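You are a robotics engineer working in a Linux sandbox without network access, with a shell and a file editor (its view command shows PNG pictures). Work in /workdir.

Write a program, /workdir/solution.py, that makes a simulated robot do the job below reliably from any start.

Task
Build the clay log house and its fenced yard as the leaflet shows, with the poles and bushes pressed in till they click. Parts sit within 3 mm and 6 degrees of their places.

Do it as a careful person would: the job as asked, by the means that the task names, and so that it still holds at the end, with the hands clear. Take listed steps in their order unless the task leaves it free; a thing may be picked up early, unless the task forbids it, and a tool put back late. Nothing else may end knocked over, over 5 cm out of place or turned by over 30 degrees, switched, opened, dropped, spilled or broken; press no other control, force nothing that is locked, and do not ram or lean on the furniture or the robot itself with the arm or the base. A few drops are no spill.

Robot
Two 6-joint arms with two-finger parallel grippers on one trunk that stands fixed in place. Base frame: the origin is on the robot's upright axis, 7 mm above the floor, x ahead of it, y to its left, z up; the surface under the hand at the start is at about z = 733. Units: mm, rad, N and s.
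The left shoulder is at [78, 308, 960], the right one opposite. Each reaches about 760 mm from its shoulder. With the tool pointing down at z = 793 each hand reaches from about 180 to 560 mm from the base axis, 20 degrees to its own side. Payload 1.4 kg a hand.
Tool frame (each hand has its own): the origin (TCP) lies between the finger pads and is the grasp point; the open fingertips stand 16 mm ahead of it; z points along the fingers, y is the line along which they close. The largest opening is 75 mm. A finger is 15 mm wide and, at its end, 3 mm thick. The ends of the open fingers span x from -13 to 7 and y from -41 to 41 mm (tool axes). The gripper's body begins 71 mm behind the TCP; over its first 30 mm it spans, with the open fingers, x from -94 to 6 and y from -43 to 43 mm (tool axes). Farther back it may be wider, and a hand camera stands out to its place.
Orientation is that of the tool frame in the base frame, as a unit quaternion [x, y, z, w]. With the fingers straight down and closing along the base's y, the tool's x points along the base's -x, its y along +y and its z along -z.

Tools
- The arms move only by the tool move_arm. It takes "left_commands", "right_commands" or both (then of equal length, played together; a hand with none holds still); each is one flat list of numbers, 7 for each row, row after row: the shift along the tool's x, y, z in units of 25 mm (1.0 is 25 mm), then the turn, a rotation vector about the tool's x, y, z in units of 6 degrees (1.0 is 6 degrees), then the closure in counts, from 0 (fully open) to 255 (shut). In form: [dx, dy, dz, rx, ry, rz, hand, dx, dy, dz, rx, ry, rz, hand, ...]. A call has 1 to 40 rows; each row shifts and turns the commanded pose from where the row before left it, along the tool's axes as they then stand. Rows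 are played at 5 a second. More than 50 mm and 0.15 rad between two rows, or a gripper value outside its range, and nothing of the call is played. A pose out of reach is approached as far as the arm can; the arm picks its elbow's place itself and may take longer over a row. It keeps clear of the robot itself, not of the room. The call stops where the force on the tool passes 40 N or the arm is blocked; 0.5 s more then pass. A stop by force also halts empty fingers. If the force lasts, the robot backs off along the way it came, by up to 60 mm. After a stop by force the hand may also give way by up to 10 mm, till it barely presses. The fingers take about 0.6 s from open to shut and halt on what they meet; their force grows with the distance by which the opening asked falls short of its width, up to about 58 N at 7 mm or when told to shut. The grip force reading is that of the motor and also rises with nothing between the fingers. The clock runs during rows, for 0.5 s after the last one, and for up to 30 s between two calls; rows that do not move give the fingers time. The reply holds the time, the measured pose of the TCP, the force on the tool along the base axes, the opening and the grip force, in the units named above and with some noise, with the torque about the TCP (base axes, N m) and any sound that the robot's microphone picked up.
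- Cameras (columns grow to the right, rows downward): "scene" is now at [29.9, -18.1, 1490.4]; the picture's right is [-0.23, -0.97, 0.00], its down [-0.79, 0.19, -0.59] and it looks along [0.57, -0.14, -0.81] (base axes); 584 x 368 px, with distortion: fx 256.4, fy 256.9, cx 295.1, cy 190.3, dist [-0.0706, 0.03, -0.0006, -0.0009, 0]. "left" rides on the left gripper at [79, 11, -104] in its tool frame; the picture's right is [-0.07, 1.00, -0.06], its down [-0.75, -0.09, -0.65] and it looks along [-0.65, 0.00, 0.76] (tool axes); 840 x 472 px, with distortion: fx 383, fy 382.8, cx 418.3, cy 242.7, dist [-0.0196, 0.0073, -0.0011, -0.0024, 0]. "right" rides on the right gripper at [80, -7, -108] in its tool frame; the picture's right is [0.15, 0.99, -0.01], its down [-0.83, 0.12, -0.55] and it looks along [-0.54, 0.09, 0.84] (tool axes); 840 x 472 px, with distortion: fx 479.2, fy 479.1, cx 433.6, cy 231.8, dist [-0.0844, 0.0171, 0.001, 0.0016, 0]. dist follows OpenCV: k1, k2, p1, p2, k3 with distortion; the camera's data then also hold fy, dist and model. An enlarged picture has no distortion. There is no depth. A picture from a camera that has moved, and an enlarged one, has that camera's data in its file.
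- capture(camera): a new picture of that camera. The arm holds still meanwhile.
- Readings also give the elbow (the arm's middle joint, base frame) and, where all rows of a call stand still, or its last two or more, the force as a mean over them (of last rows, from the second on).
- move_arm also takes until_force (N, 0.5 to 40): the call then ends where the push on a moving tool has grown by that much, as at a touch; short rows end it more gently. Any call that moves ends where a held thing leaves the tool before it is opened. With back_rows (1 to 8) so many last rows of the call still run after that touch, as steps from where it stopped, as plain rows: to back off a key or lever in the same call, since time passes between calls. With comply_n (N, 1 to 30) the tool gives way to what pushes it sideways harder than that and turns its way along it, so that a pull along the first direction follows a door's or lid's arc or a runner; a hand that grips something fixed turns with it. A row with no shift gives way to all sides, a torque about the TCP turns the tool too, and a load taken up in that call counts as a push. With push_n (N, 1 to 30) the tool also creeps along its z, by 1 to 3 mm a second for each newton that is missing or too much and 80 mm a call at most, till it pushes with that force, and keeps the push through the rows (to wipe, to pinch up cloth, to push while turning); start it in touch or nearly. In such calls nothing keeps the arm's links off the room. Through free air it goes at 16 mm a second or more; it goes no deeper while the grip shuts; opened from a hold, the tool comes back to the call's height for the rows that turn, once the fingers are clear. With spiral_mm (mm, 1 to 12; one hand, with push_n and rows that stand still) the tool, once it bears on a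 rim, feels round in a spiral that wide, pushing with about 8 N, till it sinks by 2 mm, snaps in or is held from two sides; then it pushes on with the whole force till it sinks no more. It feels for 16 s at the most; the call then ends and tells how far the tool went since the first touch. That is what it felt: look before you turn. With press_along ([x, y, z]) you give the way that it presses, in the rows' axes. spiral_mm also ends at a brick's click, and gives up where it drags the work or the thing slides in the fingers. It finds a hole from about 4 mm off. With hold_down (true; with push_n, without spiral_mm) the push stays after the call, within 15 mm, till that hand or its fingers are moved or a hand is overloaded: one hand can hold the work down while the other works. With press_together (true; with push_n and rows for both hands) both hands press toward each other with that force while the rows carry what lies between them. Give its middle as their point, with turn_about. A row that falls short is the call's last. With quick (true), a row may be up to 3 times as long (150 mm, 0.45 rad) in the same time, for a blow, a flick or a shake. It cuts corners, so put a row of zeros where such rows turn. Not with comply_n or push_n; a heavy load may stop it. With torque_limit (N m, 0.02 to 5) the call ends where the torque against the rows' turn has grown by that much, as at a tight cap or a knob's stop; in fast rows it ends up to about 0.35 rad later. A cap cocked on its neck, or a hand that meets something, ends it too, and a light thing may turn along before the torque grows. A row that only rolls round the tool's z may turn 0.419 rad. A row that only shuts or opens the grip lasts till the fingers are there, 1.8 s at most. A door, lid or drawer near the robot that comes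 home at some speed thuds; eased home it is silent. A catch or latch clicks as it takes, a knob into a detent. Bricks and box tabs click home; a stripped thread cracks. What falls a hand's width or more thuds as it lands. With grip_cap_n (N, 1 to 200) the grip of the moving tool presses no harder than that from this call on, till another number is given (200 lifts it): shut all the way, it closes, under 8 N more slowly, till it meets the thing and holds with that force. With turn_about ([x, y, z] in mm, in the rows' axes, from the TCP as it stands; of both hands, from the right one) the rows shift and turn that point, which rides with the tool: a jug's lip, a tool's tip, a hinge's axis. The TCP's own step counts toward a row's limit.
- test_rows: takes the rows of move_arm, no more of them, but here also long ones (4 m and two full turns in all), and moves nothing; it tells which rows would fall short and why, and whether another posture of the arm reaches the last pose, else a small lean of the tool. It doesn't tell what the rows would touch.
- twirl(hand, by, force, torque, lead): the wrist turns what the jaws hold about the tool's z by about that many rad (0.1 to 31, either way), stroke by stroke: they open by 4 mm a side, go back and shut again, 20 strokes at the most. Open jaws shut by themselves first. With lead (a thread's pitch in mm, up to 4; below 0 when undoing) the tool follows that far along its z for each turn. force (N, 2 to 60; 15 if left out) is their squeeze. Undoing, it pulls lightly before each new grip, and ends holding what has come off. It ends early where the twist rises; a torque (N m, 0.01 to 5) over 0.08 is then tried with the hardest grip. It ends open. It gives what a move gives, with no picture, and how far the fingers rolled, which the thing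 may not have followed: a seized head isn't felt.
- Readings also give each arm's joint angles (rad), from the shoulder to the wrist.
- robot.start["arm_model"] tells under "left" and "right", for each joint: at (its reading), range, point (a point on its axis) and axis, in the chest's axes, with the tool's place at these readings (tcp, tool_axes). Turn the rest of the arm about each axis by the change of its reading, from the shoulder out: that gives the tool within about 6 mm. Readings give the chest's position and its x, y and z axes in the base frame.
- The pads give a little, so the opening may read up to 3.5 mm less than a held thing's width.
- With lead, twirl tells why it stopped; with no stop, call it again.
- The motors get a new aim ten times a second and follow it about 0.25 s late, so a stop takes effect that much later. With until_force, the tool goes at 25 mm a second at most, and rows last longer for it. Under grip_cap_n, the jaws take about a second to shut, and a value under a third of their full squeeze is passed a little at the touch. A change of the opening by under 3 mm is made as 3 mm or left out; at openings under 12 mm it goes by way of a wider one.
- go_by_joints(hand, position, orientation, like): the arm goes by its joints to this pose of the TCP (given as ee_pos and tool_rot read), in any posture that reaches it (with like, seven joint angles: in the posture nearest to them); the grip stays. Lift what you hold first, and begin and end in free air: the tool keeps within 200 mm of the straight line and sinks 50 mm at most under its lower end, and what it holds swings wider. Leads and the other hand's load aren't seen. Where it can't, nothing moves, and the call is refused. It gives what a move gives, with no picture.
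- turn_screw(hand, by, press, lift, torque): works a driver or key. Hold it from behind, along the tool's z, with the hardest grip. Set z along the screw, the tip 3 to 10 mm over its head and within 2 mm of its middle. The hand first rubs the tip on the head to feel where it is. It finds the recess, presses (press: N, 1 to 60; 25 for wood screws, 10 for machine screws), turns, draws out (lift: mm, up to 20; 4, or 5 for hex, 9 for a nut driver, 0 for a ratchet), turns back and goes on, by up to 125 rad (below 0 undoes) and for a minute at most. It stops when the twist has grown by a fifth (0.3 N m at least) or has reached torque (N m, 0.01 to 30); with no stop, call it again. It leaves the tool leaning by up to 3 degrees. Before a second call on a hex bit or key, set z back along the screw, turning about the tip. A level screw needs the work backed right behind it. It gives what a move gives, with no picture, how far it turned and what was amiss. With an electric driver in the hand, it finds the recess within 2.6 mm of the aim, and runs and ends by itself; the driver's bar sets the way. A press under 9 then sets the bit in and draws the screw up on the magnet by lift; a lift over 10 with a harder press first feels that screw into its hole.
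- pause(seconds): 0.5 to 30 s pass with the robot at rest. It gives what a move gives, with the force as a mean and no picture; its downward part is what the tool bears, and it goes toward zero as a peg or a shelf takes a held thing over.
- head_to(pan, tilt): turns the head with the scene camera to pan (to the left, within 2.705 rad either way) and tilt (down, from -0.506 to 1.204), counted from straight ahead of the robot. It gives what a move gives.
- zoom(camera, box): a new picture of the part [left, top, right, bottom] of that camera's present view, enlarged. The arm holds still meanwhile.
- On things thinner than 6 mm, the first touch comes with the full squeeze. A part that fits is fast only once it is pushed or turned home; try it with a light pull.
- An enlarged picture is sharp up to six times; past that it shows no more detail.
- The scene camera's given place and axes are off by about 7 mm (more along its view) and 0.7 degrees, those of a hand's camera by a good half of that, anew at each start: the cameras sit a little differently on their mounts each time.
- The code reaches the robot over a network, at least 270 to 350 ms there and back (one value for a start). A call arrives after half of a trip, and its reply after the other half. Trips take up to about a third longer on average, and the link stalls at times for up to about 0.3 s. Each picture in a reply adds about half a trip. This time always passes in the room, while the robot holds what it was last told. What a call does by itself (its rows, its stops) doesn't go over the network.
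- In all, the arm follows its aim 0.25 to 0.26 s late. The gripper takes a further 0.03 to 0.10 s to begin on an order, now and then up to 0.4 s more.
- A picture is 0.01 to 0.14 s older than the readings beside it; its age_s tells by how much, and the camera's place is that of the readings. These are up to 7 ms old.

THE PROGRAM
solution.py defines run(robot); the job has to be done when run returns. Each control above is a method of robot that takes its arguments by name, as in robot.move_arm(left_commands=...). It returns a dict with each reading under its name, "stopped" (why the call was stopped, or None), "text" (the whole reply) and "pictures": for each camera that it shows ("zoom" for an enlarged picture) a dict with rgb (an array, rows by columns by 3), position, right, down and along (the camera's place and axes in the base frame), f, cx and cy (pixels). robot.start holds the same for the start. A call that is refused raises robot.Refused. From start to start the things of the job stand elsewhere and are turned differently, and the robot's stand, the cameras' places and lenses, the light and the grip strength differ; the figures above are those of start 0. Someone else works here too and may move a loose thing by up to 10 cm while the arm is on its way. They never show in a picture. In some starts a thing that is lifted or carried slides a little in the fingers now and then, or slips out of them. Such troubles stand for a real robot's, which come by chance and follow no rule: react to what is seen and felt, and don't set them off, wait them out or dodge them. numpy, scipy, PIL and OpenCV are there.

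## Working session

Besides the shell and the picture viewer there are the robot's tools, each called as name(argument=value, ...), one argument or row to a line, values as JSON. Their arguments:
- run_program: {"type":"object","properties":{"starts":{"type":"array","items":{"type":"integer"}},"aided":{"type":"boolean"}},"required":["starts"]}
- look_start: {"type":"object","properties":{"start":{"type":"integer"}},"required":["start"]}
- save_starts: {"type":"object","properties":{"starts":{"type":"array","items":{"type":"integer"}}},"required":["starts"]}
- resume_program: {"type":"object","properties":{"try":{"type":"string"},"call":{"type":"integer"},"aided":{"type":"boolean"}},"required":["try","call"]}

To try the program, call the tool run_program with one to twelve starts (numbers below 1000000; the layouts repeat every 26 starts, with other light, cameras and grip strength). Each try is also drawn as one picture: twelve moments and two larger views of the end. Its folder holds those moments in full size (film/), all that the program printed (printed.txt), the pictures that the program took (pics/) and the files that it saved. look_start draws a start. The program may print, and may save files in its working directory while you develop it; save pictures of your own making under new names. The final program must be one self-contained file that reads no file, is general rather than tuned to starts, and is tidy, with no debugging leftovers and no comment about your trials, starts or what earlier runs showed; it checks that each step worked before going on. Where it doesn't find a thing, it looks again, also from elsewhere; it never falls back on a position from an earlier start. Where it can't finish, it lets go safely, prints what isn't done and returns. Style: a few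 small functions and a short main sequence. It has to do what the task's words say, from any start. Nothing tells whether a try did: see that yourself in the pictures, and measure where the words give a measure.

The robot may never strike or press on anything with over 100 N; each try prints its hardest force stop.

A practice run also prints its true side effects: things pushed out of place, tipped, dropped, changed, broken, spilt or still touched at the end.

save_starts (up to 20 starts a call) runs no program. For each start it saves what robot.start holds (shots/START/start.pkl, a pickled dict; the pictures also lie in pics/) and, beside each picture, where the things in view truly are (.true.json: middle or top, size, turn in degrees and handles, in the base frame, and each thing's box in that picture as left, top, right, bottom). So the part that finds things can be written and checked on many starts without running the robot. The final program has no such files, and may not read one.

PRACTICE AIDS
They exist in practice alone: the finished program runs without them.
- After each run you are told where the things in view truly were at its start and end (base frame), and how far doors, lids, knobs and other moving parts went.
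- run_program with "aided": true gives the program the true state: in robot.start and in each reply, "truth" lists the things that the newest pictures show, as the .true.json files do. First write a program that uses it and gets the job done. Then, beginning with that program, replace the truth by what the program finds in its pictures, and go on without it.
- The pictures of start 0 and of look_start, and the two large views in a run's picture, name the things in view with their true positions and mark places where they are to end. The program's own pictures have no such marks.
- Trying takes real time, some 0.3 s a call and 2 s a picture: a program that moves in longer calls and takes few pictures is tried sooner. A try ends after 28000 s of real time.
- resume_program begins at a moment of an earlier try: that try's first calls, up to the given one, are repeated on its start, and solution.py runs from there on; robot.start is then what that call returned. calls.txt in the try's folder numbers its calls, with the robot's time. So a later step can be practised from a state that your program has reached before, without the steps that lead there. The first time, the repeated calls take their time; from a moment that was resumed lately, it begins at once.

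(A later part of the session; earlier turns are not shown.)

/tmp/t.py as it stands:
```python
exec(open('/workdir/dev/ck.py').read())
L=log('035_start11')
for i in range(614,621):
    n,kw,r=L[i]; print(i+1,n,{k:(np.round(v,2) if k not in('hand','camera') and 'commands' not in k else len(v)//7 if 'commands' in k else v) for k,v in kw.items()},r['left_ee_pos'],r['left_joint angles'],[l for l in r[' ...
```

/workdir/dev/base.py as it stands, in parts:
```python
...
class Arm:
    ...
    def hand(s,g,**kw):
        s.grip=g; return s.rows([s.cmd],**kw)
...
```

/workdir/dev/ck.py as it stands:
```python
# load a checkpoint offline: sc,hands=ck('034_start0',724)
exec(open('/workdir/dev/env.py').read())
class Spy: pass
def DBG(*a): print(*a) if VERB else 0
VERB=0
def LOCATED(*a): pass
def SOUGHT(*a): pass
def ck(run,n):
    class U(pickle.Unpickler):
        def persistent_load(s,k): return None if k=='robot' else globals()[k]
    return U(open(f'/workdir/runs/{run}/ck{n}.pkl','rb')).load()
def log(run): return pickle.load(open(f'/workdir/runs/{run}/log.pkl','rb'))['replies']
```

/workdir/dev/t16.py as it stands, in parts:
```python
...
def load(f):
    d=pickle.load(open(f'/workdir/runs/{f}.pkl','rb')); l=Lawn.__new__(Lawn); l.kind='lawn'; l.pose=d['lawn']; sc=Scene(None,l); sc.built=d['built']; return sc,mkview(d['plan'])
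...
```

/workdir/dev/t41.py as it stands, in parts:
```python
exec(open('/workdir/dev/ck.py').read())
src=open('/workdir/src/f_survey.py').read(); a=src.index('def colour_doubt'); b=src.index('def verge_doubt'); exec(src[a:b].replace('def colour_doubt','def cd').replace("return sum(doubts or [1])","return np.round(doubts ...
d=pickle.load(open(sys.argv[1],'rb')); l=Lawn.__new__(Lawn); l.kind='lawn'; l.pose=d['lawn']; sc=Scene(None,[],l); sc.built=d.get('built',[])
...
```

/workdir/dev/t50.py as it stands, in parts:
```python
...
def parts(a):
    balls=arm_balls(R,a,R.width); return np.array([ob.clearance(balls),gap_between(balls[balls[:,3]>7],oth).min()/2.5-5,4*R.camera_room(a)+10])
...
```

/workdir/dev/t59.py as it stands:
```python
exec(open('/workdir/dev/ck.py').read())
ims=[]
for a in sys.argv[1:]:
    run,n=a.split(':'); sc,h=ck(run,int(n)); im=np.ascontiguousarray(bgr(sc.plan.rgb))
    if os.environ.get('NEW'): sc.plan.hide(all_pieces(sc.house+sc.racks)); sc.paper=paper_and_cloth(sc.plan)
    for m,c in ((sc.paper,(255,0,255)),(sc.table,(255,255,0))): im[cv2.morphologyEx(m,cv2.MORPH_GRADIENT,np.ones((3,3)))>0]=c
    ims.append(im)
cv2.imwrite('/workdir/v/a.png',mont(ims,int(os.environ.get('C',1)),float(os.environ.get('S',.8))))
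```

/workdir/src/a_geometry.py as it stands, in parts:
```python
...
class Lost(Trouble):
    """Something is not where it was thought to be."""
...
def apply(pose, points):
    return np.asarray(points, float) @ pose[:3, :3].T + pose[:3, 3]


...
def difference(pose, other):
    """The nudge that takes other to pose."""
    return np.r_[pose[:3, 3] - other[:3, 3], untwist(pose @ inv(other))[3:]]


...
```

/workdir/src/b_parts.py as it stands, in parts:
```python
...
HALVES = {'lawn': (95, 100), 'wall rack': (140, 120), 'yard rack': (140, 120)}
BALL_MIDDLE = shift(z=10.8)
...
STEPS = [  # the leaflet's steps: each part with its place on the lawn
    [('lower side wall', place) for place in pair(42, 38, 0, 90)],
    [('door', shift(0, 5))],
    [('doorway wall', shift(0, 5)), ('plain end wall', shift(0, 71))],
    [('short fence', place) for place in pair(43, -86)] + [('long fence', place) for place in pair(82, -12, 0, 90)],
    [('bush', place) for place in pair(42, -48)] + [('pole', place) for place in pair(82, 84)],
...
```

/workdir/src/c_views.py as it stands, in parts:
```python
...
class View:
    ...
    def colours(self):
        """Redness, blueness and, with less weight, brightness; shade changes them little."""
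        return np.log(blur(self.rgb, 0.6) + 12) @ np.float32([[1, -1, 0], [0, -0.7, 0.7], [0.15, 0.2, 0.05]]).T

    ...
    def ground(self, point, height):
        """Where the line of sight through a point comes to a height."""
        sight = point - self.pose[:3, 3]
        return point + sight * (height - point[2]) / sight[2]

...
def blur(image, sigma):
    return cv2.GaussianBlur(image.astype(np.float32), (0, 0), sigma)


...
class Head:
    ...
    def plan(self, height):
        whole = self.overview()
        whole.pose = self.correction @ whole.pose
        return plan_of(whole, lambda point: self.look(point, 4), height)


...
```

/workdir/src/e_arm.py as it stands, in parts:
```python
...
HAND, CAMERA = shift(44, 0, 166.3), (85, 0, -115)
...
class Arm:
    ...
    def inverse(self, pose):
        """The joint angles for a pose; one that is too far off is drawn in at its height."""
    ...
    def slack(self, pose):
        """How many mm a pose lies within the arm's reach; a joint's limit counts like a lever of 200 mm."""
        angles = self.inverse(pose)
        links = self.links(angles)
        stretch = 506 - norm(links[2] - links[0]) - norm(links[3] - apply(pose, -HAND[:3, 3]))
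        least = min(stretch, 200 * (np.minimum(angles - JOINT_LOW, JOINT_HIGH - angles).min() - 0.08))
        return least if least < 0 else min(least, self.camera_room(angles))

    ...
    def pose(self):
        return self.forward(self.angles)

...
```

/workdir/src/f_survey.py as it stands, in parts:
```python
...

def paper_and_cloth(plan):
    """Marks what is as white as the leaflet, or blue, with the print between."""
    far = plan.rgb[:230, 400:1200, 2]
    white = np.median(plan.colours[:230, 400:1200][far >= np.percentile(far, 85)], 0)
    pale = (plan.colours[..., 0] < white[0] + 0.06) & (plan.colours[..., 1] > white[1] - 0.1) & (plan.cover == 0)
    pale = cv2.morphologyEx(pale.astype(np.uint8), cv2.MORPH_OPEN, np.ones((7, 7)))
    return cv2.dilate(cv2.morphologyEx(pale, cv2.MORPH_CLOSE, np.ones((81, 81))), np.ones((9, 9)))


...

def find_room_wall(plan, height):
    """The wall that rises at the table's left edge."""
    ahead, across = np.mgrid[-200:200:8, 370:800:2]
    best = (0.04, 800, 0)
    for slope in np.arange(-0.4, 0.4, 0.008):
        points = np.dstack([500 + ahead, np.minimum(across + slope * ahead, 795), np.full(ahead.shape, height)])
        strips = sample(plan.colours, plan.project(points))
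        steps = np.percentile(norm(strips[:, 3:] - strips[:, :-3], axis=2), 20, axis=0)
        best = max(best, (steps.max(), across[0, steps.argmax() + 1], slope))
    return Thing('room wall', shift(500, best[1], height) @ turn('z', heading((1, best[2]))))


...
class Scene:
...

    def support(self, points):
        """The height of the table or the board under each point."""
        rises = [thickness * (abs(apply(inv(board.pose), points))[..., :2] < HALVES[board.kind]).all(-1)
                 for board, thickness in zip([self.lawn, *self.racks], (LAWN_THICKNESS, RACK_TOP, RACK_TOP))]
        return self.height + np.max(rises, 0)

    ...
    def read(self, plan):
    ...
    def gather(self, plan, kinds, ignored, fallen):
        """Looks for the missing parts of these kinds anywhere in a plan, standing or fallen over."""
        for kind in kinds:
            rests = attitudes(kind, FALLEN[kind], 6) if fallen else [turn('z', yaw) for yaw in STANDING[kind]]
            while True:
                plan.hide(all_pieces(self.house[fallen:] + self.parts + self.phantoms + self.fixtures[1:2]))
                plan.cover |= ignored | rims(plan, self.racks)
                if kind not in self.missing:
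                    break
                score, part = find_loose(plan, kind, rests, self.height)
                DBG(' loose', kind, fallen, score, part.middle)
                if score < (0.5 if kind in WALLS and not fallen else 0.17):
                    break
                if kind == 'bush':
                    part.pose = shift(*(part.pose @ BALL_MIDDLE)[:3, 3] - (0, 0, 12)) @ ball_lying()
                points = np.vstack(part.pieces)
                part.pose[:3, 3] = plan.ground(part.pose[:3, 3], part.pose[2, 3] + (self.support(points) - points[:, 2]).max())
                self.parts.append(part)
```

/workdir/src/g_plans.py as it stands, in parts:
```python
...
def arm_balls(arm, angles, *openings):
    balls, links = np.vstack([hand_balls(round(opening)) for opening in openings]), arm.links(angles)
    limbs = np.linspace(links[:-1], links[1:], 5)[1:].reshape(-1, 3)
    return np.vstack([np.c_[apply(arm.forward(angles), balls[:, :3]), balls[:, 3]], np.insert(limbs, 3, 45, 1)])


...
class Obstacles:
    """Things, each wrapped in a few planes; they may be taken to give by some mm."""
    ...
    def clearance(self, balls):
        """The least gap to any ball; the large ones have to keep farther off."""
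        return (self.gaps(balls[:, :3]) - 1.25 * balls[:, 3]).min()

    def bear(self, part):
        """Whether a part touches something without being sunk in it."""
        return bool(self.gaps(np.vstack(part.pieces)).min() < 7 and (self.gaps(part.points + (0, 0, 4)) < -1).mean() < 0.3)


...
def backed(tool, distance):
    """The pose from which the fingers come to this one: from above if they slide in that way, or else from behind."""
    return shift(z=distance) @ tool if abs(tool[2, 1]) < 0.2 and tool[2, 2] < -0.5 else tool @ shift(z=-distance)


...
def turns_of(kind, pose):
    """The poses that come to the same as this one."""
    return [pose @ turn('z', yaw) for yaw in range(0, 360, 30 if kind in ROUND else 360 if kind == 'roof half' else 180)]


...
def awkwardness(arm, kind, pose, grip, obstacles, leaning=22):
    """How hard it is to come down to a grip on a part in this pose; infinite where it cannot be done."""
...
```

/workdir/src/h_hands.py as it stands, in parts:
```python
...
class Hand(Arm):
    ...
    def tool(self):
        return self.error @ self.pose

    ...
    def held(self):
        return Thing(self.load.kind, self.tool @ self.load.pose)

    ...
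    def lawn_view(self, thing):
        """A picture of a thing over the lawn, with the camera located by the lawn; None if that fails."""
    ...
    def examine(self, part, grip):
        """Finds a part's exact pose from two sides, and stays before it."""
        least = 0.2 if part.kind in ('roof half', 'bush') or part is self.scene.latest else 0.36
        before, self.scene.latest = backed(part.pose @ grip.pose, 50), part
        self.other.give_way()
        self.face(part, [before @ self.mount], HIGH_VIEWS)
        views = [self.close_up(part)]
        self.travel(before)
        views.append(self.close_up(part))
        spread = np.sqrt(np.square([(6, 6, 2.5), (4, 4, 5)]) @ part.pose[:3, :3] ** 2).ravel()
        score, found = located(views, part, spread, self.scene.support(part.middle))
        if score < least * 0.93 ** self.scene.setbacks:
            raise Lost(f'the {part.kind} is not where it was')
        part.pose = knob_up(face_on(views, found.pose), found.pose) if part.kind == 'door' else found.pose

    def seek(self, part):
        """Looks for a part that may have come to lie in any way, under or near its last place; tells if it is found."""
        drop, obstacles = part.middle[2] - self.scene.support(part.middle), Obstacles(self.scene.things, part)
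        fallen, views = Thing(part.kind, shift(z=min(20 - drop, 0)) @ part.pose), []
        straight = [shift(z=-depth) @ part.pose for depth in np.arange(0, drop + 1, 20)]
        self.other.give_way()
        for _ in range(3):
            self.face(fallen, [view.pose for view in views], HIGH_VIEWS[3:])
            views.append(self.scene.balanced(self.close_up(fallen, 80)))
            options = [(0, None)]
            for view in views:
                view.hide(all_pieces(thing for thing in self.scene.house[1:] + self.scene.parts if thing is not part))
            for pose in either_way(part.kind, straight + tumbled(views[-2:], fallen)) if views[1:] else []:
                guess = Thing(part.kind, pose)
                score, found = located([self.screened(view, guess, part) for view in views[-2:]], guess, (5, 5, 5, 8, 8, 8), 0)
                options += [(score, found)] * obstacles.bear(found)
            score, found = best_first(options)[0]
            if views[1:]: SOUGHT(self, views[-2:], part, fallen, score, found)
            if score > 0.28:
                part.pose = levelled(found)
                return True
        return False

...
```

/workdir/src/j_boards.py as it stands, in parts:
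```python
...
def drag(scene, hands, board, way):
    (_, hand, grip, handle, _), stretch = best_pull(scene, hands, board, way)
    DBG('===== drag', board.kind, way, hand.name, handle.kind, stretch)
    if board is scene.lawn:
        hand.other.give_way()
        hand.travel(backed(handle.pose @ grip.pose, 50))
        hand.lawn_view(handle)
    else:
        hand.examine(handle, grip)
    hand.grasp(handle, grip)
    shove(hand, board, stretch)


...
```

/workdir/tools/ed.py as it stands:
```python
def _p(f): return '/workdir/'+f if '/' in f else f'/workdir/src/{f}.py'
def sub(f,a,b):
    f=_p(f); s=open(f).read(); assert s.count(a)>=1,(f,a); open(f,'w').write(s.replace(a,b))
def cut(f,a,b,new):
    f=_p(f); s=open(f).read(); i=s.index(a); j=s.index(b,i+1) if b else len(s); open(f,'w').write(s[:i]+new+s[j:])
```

View /workdir/v/a.png

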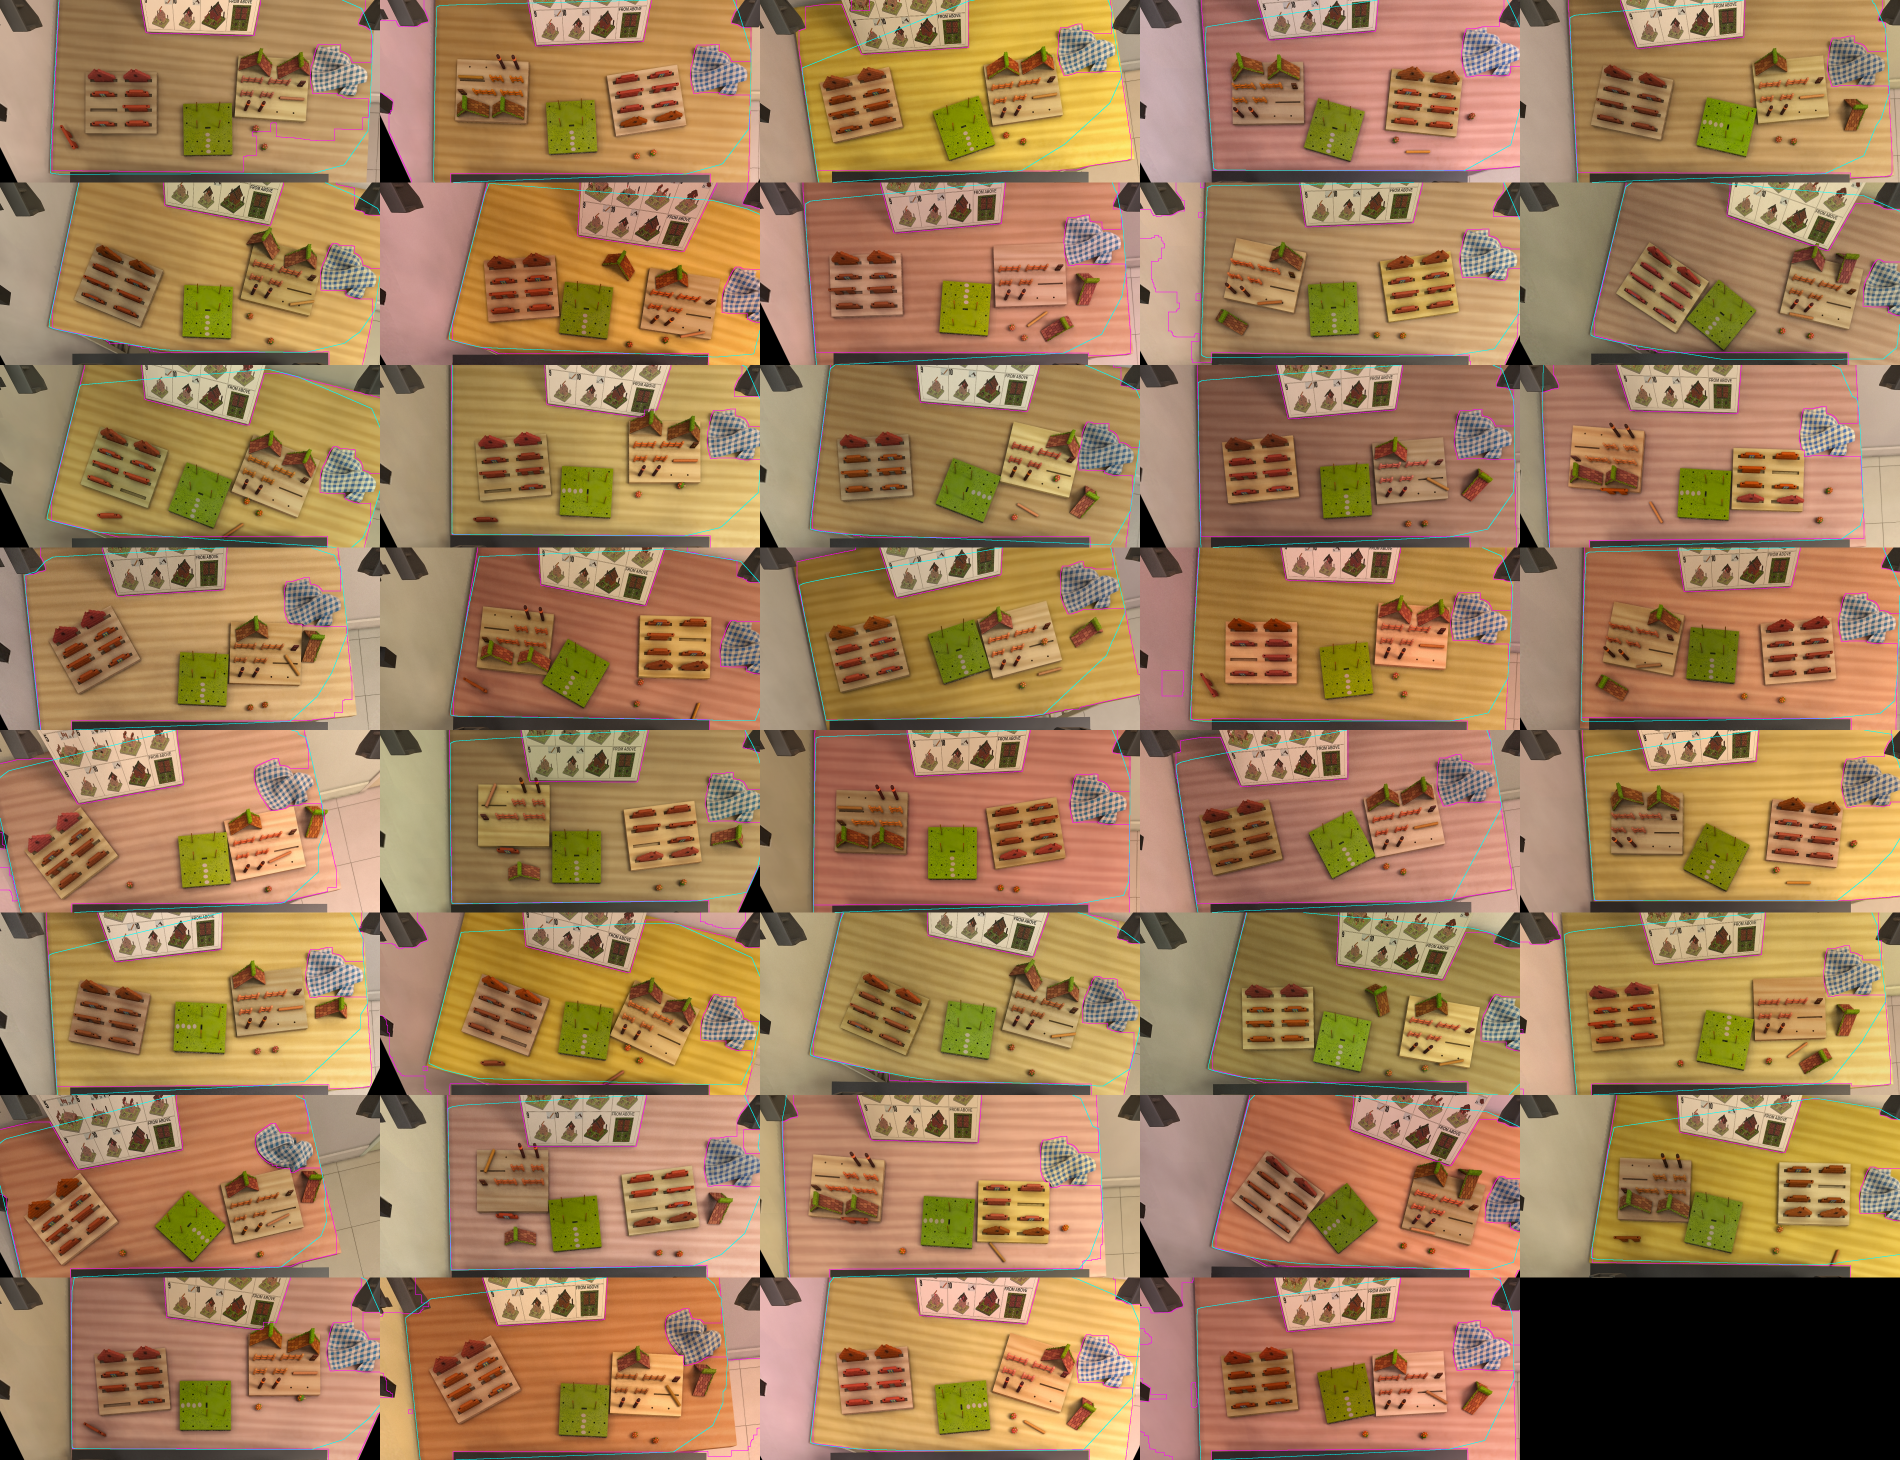

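```bash
cd /workdir && cat > /tmp/e1.py <<'E'
exec(open('/workdir/tools/ed.py').read())
cut('f_survey','def paper_and_cloth','def find_room_wall','''def table_colour(plan):
    """The colour round the boards, and how far each pixel is from them."""
    away = cv2.distanceTransform(1 - plan.cover, cv2.DIST_L2, 3)
    return np.median(plan.colours[abs(away - 40) < 30], 0), away


def paper_and_cloth(plan):
    """Marks what is as white as the leaflet, or blue, with the print between."""
    far, hues = plan.rgb[:230, 400:1200, 2], plan.colours[..., :2]
    white = np.median(hues[:230, 400:1200][far >= np.percentile(far, 85)], 0)
    tints, wood = hues - white, table_colour(plan)[0][:2] - white
    pale = (tints[..., 0] < 0.06) & (tints[..., 1] > -0.1) & (tints @ wood < 0.4 * wood @ wood) & (plan.cover == 0)
    pale = cv2.morphologyEx(pale.astype(np.uint8), cv2.MORPH_OPEN, np.ones((7, 7)))
    return cv2.dilate(cv2.morphologyEx(pale, cv2.MORPH_CLOSE, np.ones((81, 81))), np.ones((9, 9)))


def table_top(plan):
    """Marks the table, as far as it has the colour that it has round the boards."""
    wood, away = table_colour(plan)
    alike = (norm(blur(plan.colours, 3) - wood, axis=2) < 0.09) & (away < 280)
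    alike = cv2.morphologyEx(alike.astype(np.uint8), cv2.MORPH_OPEN, np.ones((15, 15))) | (away < 30)
    labels = cv2.connectedComponents(alike)[1]
    corners = cv2.convexHull(np.argwhere(labels == np.median(labels[away == 0]))[:, ::-1].astype(np.int32))
    return cv2.fillConvexPoly(np.zeros_like(plan.cover), corners, 1)


''')
sub('f_survey','''    def support(self, points):
        """The height of the table or the board under each point."""
        rises = [thickness * (abs(apply(inv(board.pose), points))[..., :2] < HALVES[board.kind]).all(-1)''','''    def support(self, points, inset=0):
        """The height of the table or the board under each point; a board counts from so many mm within its edge."""
        rises = [thickness * (abs(apply(inv(board.pose), points))[..., :2] + inset < HALVES[board.kind]).all(-1)''')
sub('f_survey','''                points = np.vstack(part.pieces)
                part.pose[:3, 3] = plan.ground(part.pose[:3, 3], part.pose[2, 3] + (self.support(points) - points[:, 2]).max())
                self.parts.append(part)
''','''                self.bed(plan, part)
                (self.phantoms if self.has_built(part) else self.parts).append(part)

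    def bed(self, plan, part):
        """Moves a part along the line of sight onto the table, and then onto any board that is in its way there."""
        for inset in (np.inf, 4):
            points = np.vstack(part.pieces)
            rise = (self.support(points, inset) - points[:, 2]).max()
            part.pose[:3, 3] = plan.ground(part.pose[:3, 3], part.pose[2, 3] + rise)

    def has_built(self, part):
        """Whether a find is but a part that is in its place already."""
        return any(thing.kind == part.kind and norm(thing.middle - part.middle) < 17 for thing in self.house)
''')
sub('h_hands',"if score < least * 0.93 ** self.scene.setbacks:","if score < least * 0.93 ** self.scene.setbacks or self.scene.has_built(found):")
E
python3 /tmp/e1.py; NEW=1 C=5 S=0.25 python3 dev/t59.py $(cat /tmp/plans.txt); grep -A1 "drag lawn" runs/03[4-9]*/dbg.txt runs/04*/dbg.txt | grep " lawn [lr].*None"; grep "loose beam" runs/038_start19/dbg.txt runs/035_start9/dbg.txt runs/037_start14/dbg.txt
```

```text
runs/037_start37/dbg.txt-[901 1290s]  lawn right None
runs/037_start37/dbg.txt-[916 1315s]  lawn left None
runs/037_start37/dbg.txt-[931 1339s]  lawn left None
runs/037_start37/dbg.txt-[964 1389s]  lawn left None
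runs/037_start37/dbg.txt-[990 1429s]  lawn left None
runs/038_start29/dbg.txt-[925 1400s]  lawn left None
runs/038_start30/dbg.txt-[1009 1504s]  lawn left None
runs/042_start40/dbg.txt-[66 99s]  lawn left None
runs/038_start19/dbg.txt:[64 74s]  loose beam False 0.53 [ 478.8 -331.9  741.7]
runs/038_start19/dbg.txt:[171 238s]  loose beam False 0.52 [ 380.  -355.   744.1]
runs/035_start9/dbg.txt:[63 70s]  loose beam False 0.72 [ 213.9 -131.4  752.3]
runs/035_start9/dbg.txt:[134 181s]  loose beam False 0.72 [ 213.9 -131.3  752.5]
runs/035_start9/dbg.txt:[503 709s]  loose beam False 0.72 [ 213.9 -131.4  752.3]
runs/035_start9/dbg.txt:[540 762s]  loose beam False 0.72 [ 213.9 -131.4  752.3]
runs/035_start9/dbg.txt:[587 828s]  loose beam False 0.72 [ 213.9 -131.4  752.5]
runs/037_start14/dbg.txt:[64 64s]  loose beam False 0.66 [ 419.4 -266.9  746.6]
runs/037_start14/dbg.txt:[100 125s]  loose beam False 0.66 [ 419.4 -266.9  746.5]
runs/037_start14/dbg.txt:[205 287s]  loose beam False 0.75 [ 265.1 -308.4  742.5]
runs/037_start14/dbg.txt:[303 427s]  loose beam False 0.75 [ 265.1 -308.3  742.7]
```

View /workdir/v/a.png

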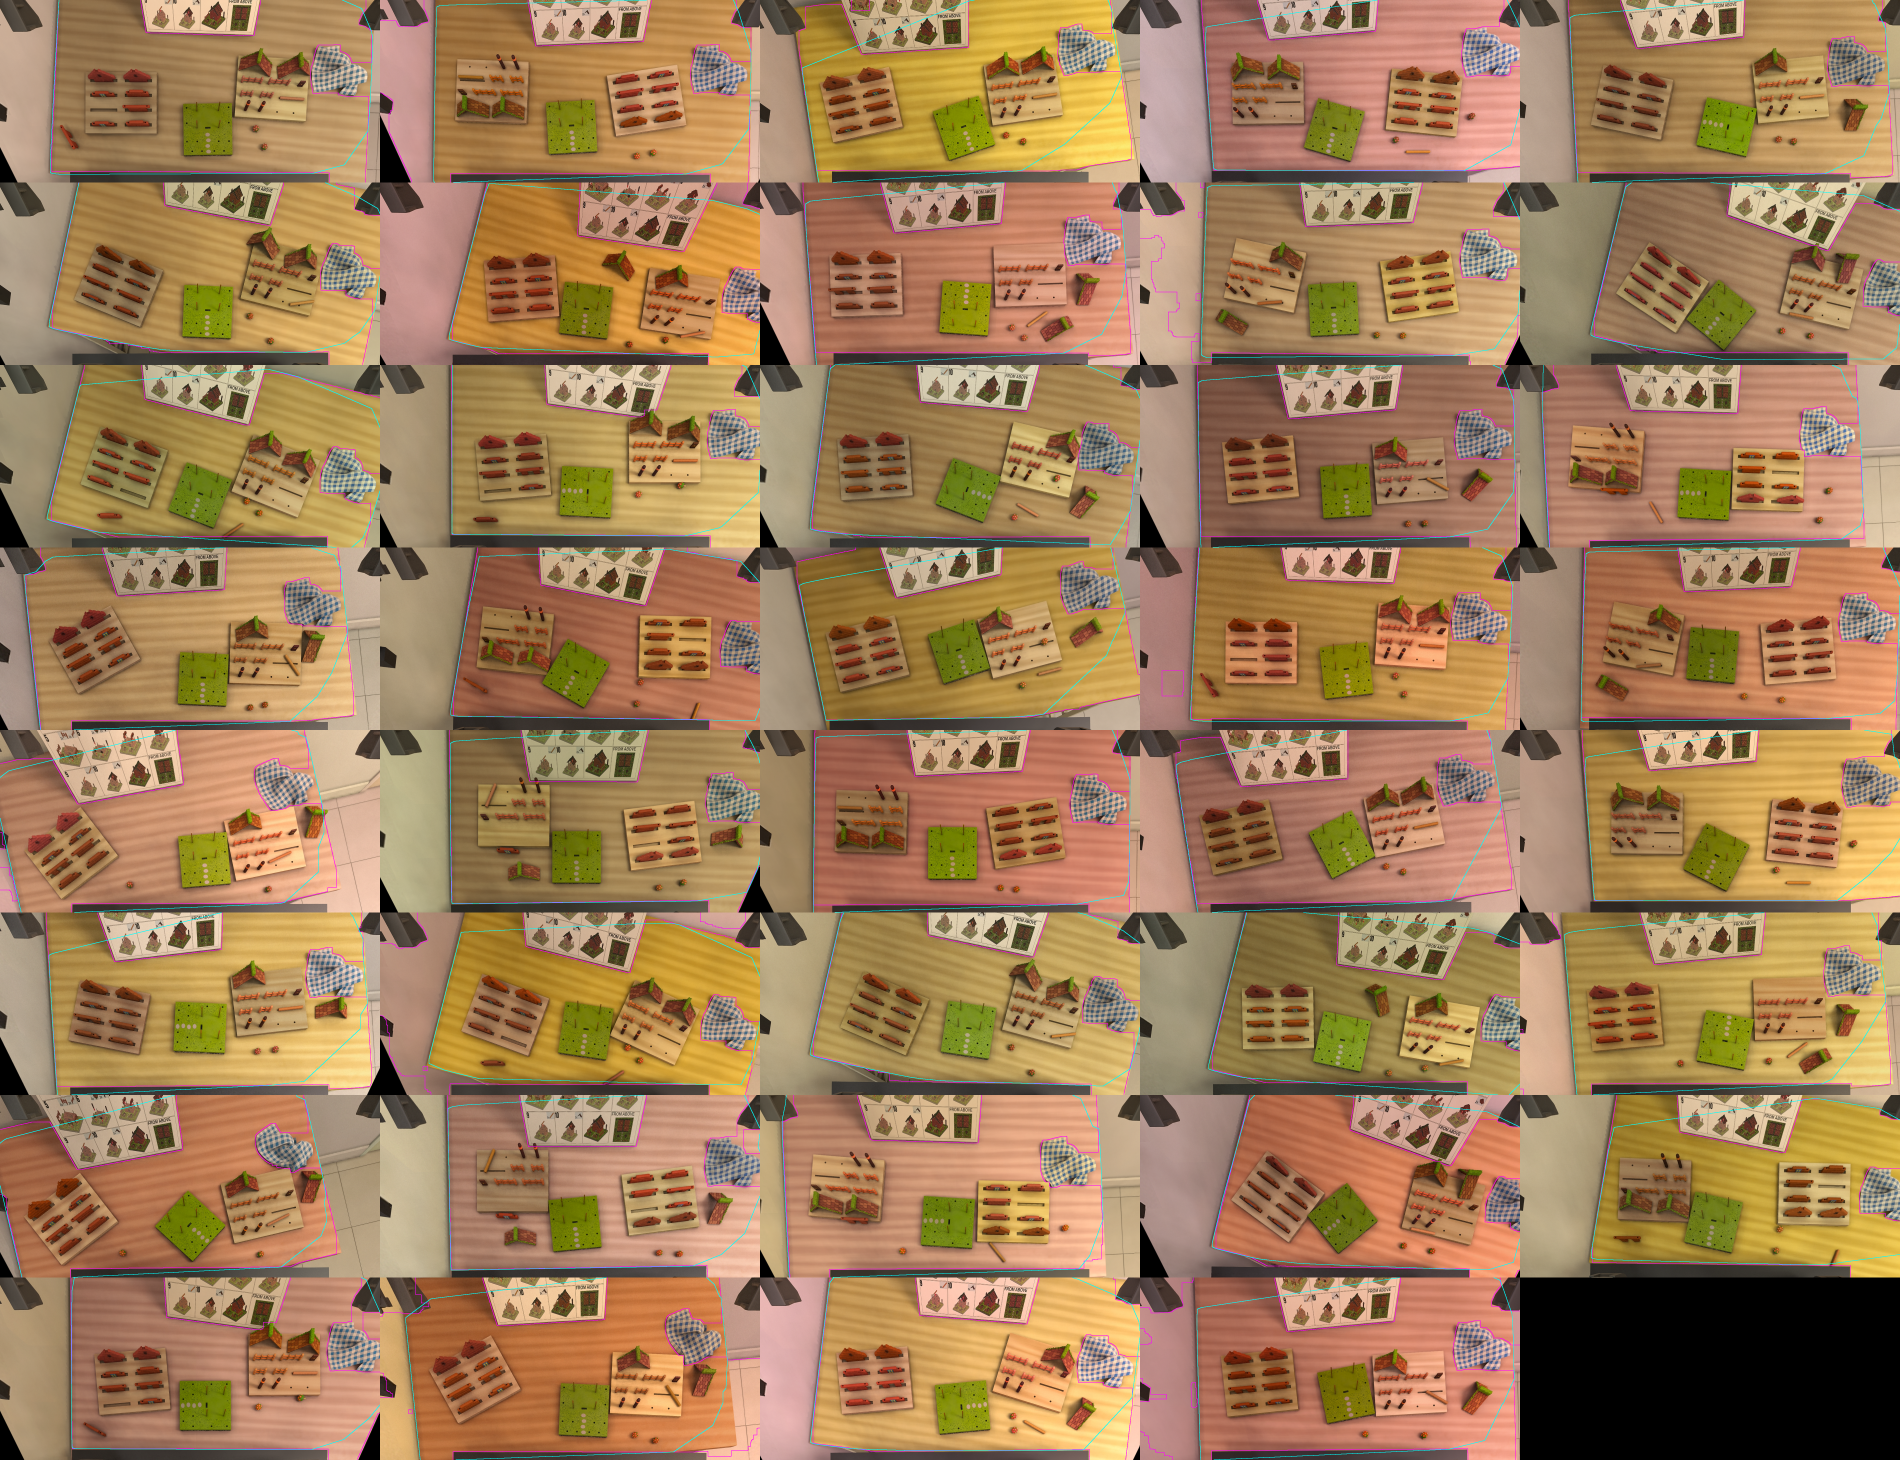

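```bash
cd /workdir && cat > /tmp/e1.py <<'E'
exec(open('/workdir/tools/ed.py').read())
sub('j_boards',"""        hand.lawn_view(handle)
""","""        if not hand.lawn_view(handle) and not scene.setbacks:
            raise Lost('the lawn is not where it was')
""")
sub('h_hands',"""                options += [(score, found)] * obstacles.bear(found)
""","""                level = abs(found.pose[2, :3]).max() > 0.98
                options += [(score * (1 + 0.12 * level), found)] * obstacles.bear(found)
""")
E
python3 /tmp/e1.py; cat > dev/t61.py <<'E'
exec(open('/workdir/dev/ck.py').read())
for a in sys.argv[1:]:
    run,n=a.split(':'); sc,hands=ck(run,int(n)); h=[x for x in hands if x.load][0]
    kind,place=list(chain(*STEPS))[len(sc.built)]; seats=turns_of(kind,sc.lawn.pose@place); g=h.true_grip
    seat=min(seats,key=lambda s:norm(difference(s,h.held.pose)[3:])); tool=seat@g.pose
    print(a,'headroom',g.headroom,'ball in tool',(h.load.pose@BALL_MIDDLE)[:3,3],'pitch,lean',np.degrees(np.arcsin(-tool[2,:2])),'slack',h.slack(tool),h.slack(backed(tool,50)),apply(tool,CAMERA)[0]-255,'clear',Obstacles(sc.things).clearance(arm_balls(h,h.inverse(tool),g.width,g.opening)+(0,0,4,0)))
    print([round(awkwardness(h,kind,s,g,Obstacles(sc.things)),1) for s in seats])
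E
python3 dev/t61.py 042_start34:493 039_start28:537 039_start43:518
```

```text
042_start34:493 headroom 4.3648603179113294 ball in tool [ 1.97  0.01 13.01] pitch,lean [-11.71  -7.88] slack 82.44852603030473 53.01400860790807 69.11249420411343 clear 0.8739443903423965
[inf, inf, inf, inf, inf, inf, inf, inf, inf, inf, inf, inf]
039_start28:537 headroom 2.9944314599662682 ball in tool [-0.01  0.82 13.36] pitch,lean [31.1   8.53] slack 122.53124559375685 135.06816561454474 72.59372257329267 clear 1.3250791376502171
[inf, inf, inf, inf, inf, inf, inf, inf, inf, inf, inf, inf]
039_start43:518 headroom 2.6037512675447907 ball in tool [-3.9  -0.03 10.22] pitch,lean [-6.84  9.38] slack 24.7846070424259 24.7846070424259 13.01486013161525 clear 1.3138931719562645
[inf, inf, inf, inf, inf, inf, inf, inf, inf, inf, inf, inf]
```

```bash
cd /workdir && cat dev/t53.py; python3 dev/t53.py 2>&1 | tail -60
```

```text
exec(open('/workdir/dev/ck.py').read())
sc,hands=ck('038_start18',561)
L,R=hands; H=R
kind,place=list(chain(*STEPS))[len(sc.built)]
seats=turns_of(kind,sc.lawn.pose@place)
h=carried([H.hold],seats,Obstacles(sc.things))[0]; seat=h.pose
print('grip',untwist(H.grip.pose),np.degrees(np.arcsin(-(seat@H.grip.pose)[2,:2])),'slid',untwist(H.load.pose@H.grip.pose),h.cost,'seat',untwist(inv(sc.lawn.pose)@seat),'ball in tool',(H.load.pose@BALL_MIDDLE)[:3,3])
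tool=seat@inv(H.load.pose); a=H.inverse(tool); print('pitch',np.degrees(np.arcsin(-tool[2,:2])),'slack',H.slack(tool),a)
for o in (22,38):
  for t in sc.things:
    b=arm_balls(H,a,o); g=Obstacles([t]).gaps(b[:,:3])-b[:,3]
    if g.min()<20: print('  ',o,t.kind,round(g.min(),1),apply(inv(tool),b[g.argmin(),:3]),b[g.argmin(),3])
import re
for d in sorted(glob.glob('runs/03[3-8]*')):
    txt=open(d+'/dbg.txt').read()
    if not txt.startswith('cal'): continue
    R=log(d[5:])
    for m in re.finditer(r'fetched bush (\w+)[^\n]*\n((?:(?!fetched|=====).)*?)(snap|TROUBLE)',txt,re.S):
        ps=re.findall(r'\[(\d+) \d+s\]  pushed (\d+) \[(.*?)\] \[(.*?)\]',m[2]); ls=re.findall(r'located #(\d+)',m[2])
        if not ps: continue
        V,t=pickle.load(open(f'{d}/o{int(ls[-1]):03d}.pkl','rb')); _,hs=ck(d[5:],min(int(f.split('ck')[-1][:-4]) for f in glob.glob(d+'/ck*.pkl'))); H=[h for h in hs if h.name==m[1]][0]
        load=H.mount@inv(V[0]['pose'])@t['pose']; g=inv(load)
        tips=apply(g,[(x,y,16) for x in (-6,7) for y in (-14,-11,11,14)])[:,2].min()
        print(d,m[1],m[3],'n',len(ps),'force',ps[-1][1],ps[-1][3],'pitch/lean',np.degrees(np.arcsin(-g[2,:2])).round(),'ball',(load@BALL_MIDDLE)[:3,3].round(1),f'lowest tip {tips:.1f}')
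Traceback (most recent call last):
  File "/workdir/dev/t53.py", line 6, in <module>
    h=carried([H.hold],seats,Obstacles(sc.things))[0]; seat=h.pose
      ~~~~~~~~~~~~~~~~~~~~~~~~~~~~~~~~~~~~~~~~~~~~^^^
IndexError: list index out of range
```

```bash
cd /workdir && (head -1 dev/t53.py; sed -n '/^import re/,$p' dev/t53.py) | sed "s/03\[3-8\]\*'/0[34][0-9]*'/" > /tmp/t.py && mv /tmp/t.py dev/t53.py && python3 dev/t53.py 2>&1 | sed 's/runs.//; s/pitch.lean//' | tail -72
```

```text
033_start2 right snap n 3 force 26 2.5, 1.4, 23.2  [-13.  -1.] ball [-1.1  0.1 12.5] lowest tip 6.1
033_start2 right snap n 3 force 26 2.9, 1.1, 21.8  [20. -0.] ball [ 0.6  0.1 10.4] lowest tip 3.3
033_start3 right snap n 3 force 26 -0.2, -0.1, 20.0  [20.  0.] ball [ 0.1  0.4 12.7] lowest tip 5.2
033_start3 right snap n 3 force 26 -0.5, -0.4, 20.9  [20. -0.] ball [-0.2  0.2 10.7] lowest tip 3.3
033_start5 right TROUBLE n 3 force 26 0.1, -0.9, 24.6  [35. -2.] ball [-3.8  0.3 16. ] lowest tip 4.0
034_start0 right TROUBLE n 1 force 10 1.6, 2.3, 8.1  [20.  1.] ball [-0.2  0.3 13.4] lowest tip 5.5
034_start0 right TROUBLE n 1 force 10 0.8, 1.5, 9.0  [20.  2.] ball [-0.4  0.4 13.6] lowest tip 5.6
034_start0 right TROUBLE n 1 force 10 -0.7, -0.3, 8.6  [20.  2.] ball [-0.4  0.4 13.5] lowest tip 5.5
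035_start11 right snap n 2 force 18 1.4, 2.5, 14.4  [19. -5.] ball [ 0.3  0.2 13.1] lowest tip 4.6
035_start11 left snap n 3 force 26 0.1, -3.6, 22.0  [23. -1.] ball [-0.9 -0.5 11.9] lowest tip 3.6
035_start6 right snap n 3 force 26 0.8, 2.8, 19.8  [43.  1.] ball [ 1.   1.3 12.4] lowest tip 3.9
035_start6 right snap n 3 force 26 -3.8, -0.9, 24.2  [23. -0.] ball [-1.8  0.4 10.9] lowest tip 2.7
035_start7 right snap n 2 force 18 -1.7, -2.5, 14.3  [20. -1.] ball [ 0.3 -0.  11.3] lowest tip 3.9
035_start7 right snap n 3 force 26 0.7, 1.7, 20.5  [22.  1.] ball [-2.8  0.6 12.5] lowest tip 3.6
035_start8 right snap n 3 force 26 0.8, 1.7, 24.0  [30. -0.] ball [-1.2  0.1 12.6] lowest tip 3.6
035_start8 right snap n 2 force 18 -2.1, -0.5, 14.0  [-6. -3.] ball [-3.7 -0.  14.9] lowest tip 8.7
035_start9 right snap n 2 force 18 0.1, 1.0, 14.2  [-5. -3.] ball [ 0.9  0.  11.3] lowest tip 4.8
037_start12 right snap n 2 force 18 1.6, 1.1, 17.5  [20.  7.] ball [ 1.   0.1 12. ] lowest tip 3.4
037_start12 right snap n 3 force 26 1.3, 2.2, 22.3  [21. -1.] ball [-0.3  0.  11.6] lowest tip 3.8
037_start14 right snap n 2 force 18 0.2, 2.3, 17.2  [21.  1.] ball [-2.9  0.3 14. ] lowest tip 5.0
037_start14 right snap n 9 force 32 -0.3, 3.7, 22.9  [42. -1.] ball [-3.3 -0.1 11.5] lowest tip 0.3
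037_start15 right snap n 1 force 10 3.0, 1.3, 4.8  [20. -3.] ball [ 0.6  0.1 10.2] lowest tip 2.5
037_start15 right snap n 3 force 26 -0.9, -0.1, 24.5  [20. -2.] ball [-0.2  0.1 12.1] lowest tip 4.0
037_start16 right snap n 4 force 32 -1.0, 2.2, 25.2  [29. -2.] ball [ 0.2  0.5 11.2] lowest tip 2.9
037_start16 right snap n 4 force 32 -4.5, -1.4, 25.8  [ 21. -12.] ball [ 3.3  0.6 10.2] lowest tip 1.1
037_start36 right snap n 3 force 26 -2.3, -0.5, 23.8  [31. -9.] ball [ 0.7  0.1 12.7] lowest tip 2.6
037_start36 right snap n 2 force 18 0.5, -0.5, 18.1  [20.  0.] ball [ 0.4  0.2 11.1] lowest tip 4.0
037_start37 left snap n 2 force 18 -2.0, 1.1, 17.0  [21. -1.] ball [-2.8 -0.4 11.7] lowest tip 3.2
037_start37 right snap n 2 force 18 0.1, 0.0, 14.3  [19. -6.] ball [ 1.1 -0.  12.8] lowest tip 4.3
038_start18 right TROUBLE n 50 force 37 -1.1, 4.5, 30.7  [31. -8.] ball [-2.6 -0.1 11.1] lowest tip -0.4
038_start18 right TROUBLE n 60 force 37 0.5, 1.7, 30.1  [30. -4.] ball [-3.3 -0.1 11.3] lowest tip 0.5
038_start18 left snap n 3 force 26 1.5, -3.1, 19.7  [41.  1.] ball [-2.9 -0.1 13.4] lowest tip 2.1
038_start18 right snap n 2 force 18 0.6, 0.2, 15.3  [22. -0.] ball [-0.9  0.4 12.9] lowest tip 5.0
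038_start19 right snap n 3 force 26 -2.2, -1.2, 24.3  [17.  0.] ball [-3.5  0.5 12.9] lowest tip 4.7
038_start19 right snap n 3 force 26 4.0, 1.9, 17.8  [41.  0.] ball [-2.1  0.8 11.5] lowest tip 1.4
038_start26 right snap n 2 force 18 0.5, 0.2, 15.6  [29.  3.] ball [-2.1  0.3 12.1] lowest tip 2.3
038_start26 right snap n 19 force 32 -1.8, 0.2, 28.0  [18. -7.] ball [-0.7 -0.1  9.3] lowest tip 0.5
038_start29 right snap n 3 force 26 -2.5, 0.1, 21.2  [23. -2.] ball [ 2.2 -0.  13.5] lowest tip 6.2
038_start29 right snap n 3 force 26 -2.1, 2.0, 20.9  [22. -2.] ball [-0.4 -0.1 12.8] lowest tip 4.6
038_start30 right snap n 2 force 18 -1.0, -0.2, 15.4  [23.  3.] ball [-0.9  0.3 13.5] lowest tip 4.9
038_start30 right snap n 25 force 37 -1.6, -0.5, 32.8  [16. -8.] ball [-1.1 -0.   9.4] lowest tip 0.3
039_start27 right snap n 3 force 26 -1.1, 0.4, 21.0  [20.  0.] ball [ 1.   0.2 12.8] lowest tip 5.7
039_start27 right snap n 2 force 18 -2.0, -1.6, 14.3  [21. -1.] ball [ 1.8 -0.1 12.3] lowest tip 5.2
039_start28 right snap n 3 force 26 -1.3, 0.1, 23.5  [39.  1.] ball [-0.7  1.  16. ] lowest tip 5.7
039_start28 right snap n 2 force 18 -1.6, 0.5, 15.4  [33. -1.] ball [ 2.6 -0.1 12.5] lowest tip 5.3
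039_start31 right snap n 3 force 26 0.7, -0.4, 22.5  [31. -0.] ball [-3.2  0.  17.7] lowest tip 7.0
039_start31 right snap n 2 force 18 -0.2, 1.0, 14.0  [22.  0.] ball [ 1.9 -0.1 12.3] lowest tip 5.4
039_start35 right snap n 3 force 26 -2.5, -2.4, 21.5  [-4. -1.] ball [ 2.6  0.1 12.8] lowest tip 6.6
039_start35 right snap n 2 force 18 -0.5, 1.7, 13.3  [31. -1.] ball [ 2.   0.  13.1] lowest tip 5.4
039_start39 right snap n 2 force 18 0.1, 2.4, 14.5  [20.  0.] ball [ 0.5  0.1 13.4] lowest tip 6.1
039_start39 right snap n 2 force 18 -0.5, -0.5, 15.9  [20. -3.] ball [ 0.6 -0.1 12.7] lowest tip 4.9
039_start43 right snap n 2 force 18 -1.0, -1.6, 14.1  [19.  4.] ball [ 0.1  0.7 13.8] lowest tip 5.5
039_start43 right snap n 2 force 18 -0.4, -0.2, 16.9  [ -5. -12.] ball [-0.4  0.2 11.3] lowest tip 2.9
042_start32 right snap n 2 force 18 -0.7, 1.5, 15.6  [20. -4.] ball [ 1.6  0.1 12.7] lowest tip 4.8
042_start32 right snap n 2 force 18 -1.2, -2.1, 15.3  [22.  1.] ball [ 2.8  0.3 12.9] lowest tip 6.0
042_start33 right snap n 3 force 26 -0.9, -0.5, 23.6  [21. -4.] ball [-0.  -0.1 14.1] lowest tip 5.6
042_start33 right snap n 1 force 10 3.3, 2.2, 9.8  [20.  2.] ball [ 1.5  0.2 13.1] lowest tip 5.7
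042_start34 right snap n 3 force 26 -0.2, -0.7, 24.8  [22. -2.] ball [ 1.8  0.2 13.1] lowest tip 5.7
042_start34 right snap n 3 force 26 -0.5, -0.7, 23.7  [21.  1.] ball [ 2.3  0.4 11.5] lowest tip 4.6
042_start38 left snap n 3 force 26 2.7, -2.7, 21.7  [-5. -1.] ball [-0.5 -0.   9.2] lowest tip 3.3
042_start38 right snap n 2 force 18 -1.5, -1.7, 14.3  [21.  1.] ball [ 3.6  0.5 12.3] lowest tip 5.9
042_start40 right snap n 1 force 10 -0.2, 0.6, 7.1  [32.  1.] ball [-0.7  1.4 12.9] lowest tip 3.8
042_start40 right snap n 3 force 26 -2.8, -0.3, 24.7  [23. -2.] ball [ 1.6  1.1 12.8] lowest tip 5.2
042_start41 right snap n 3 force 26 -0.7, -1.8, 23.4  [32. -1.] ball [ 2.2  0.2 12.5] lowest tip 5.0
042_start41 right snap n 3 force 26 -0.2, -1.2, 24.0  [20.  2.] ball [ 1.2  0.3 12.2] lowest tip 4.7
042_start42 right snap n 3 force 26 -0.7, 0.2, 22.4  [21.  0.] ball [ 0.4  0.3 13.2] lowest tip 5.8
042_start42 right snap n 3 force 26 2.2, 2.4, 16.7  [31. -2.] ball [ 0.6  0.3 12.3] lowest tip 3.9
042_start44 right snap n 1 force 10 -0.3, 0.6, 6.5  [32. -3.] ball [3.1 0.1 8.8] lowest tip 1.9
042_start44 right snap n 3 force 26 0.6, 2.6, 19.6  [42.  0.] ball [ 0.2  0.9 12.8] lowest tip 3.9
```

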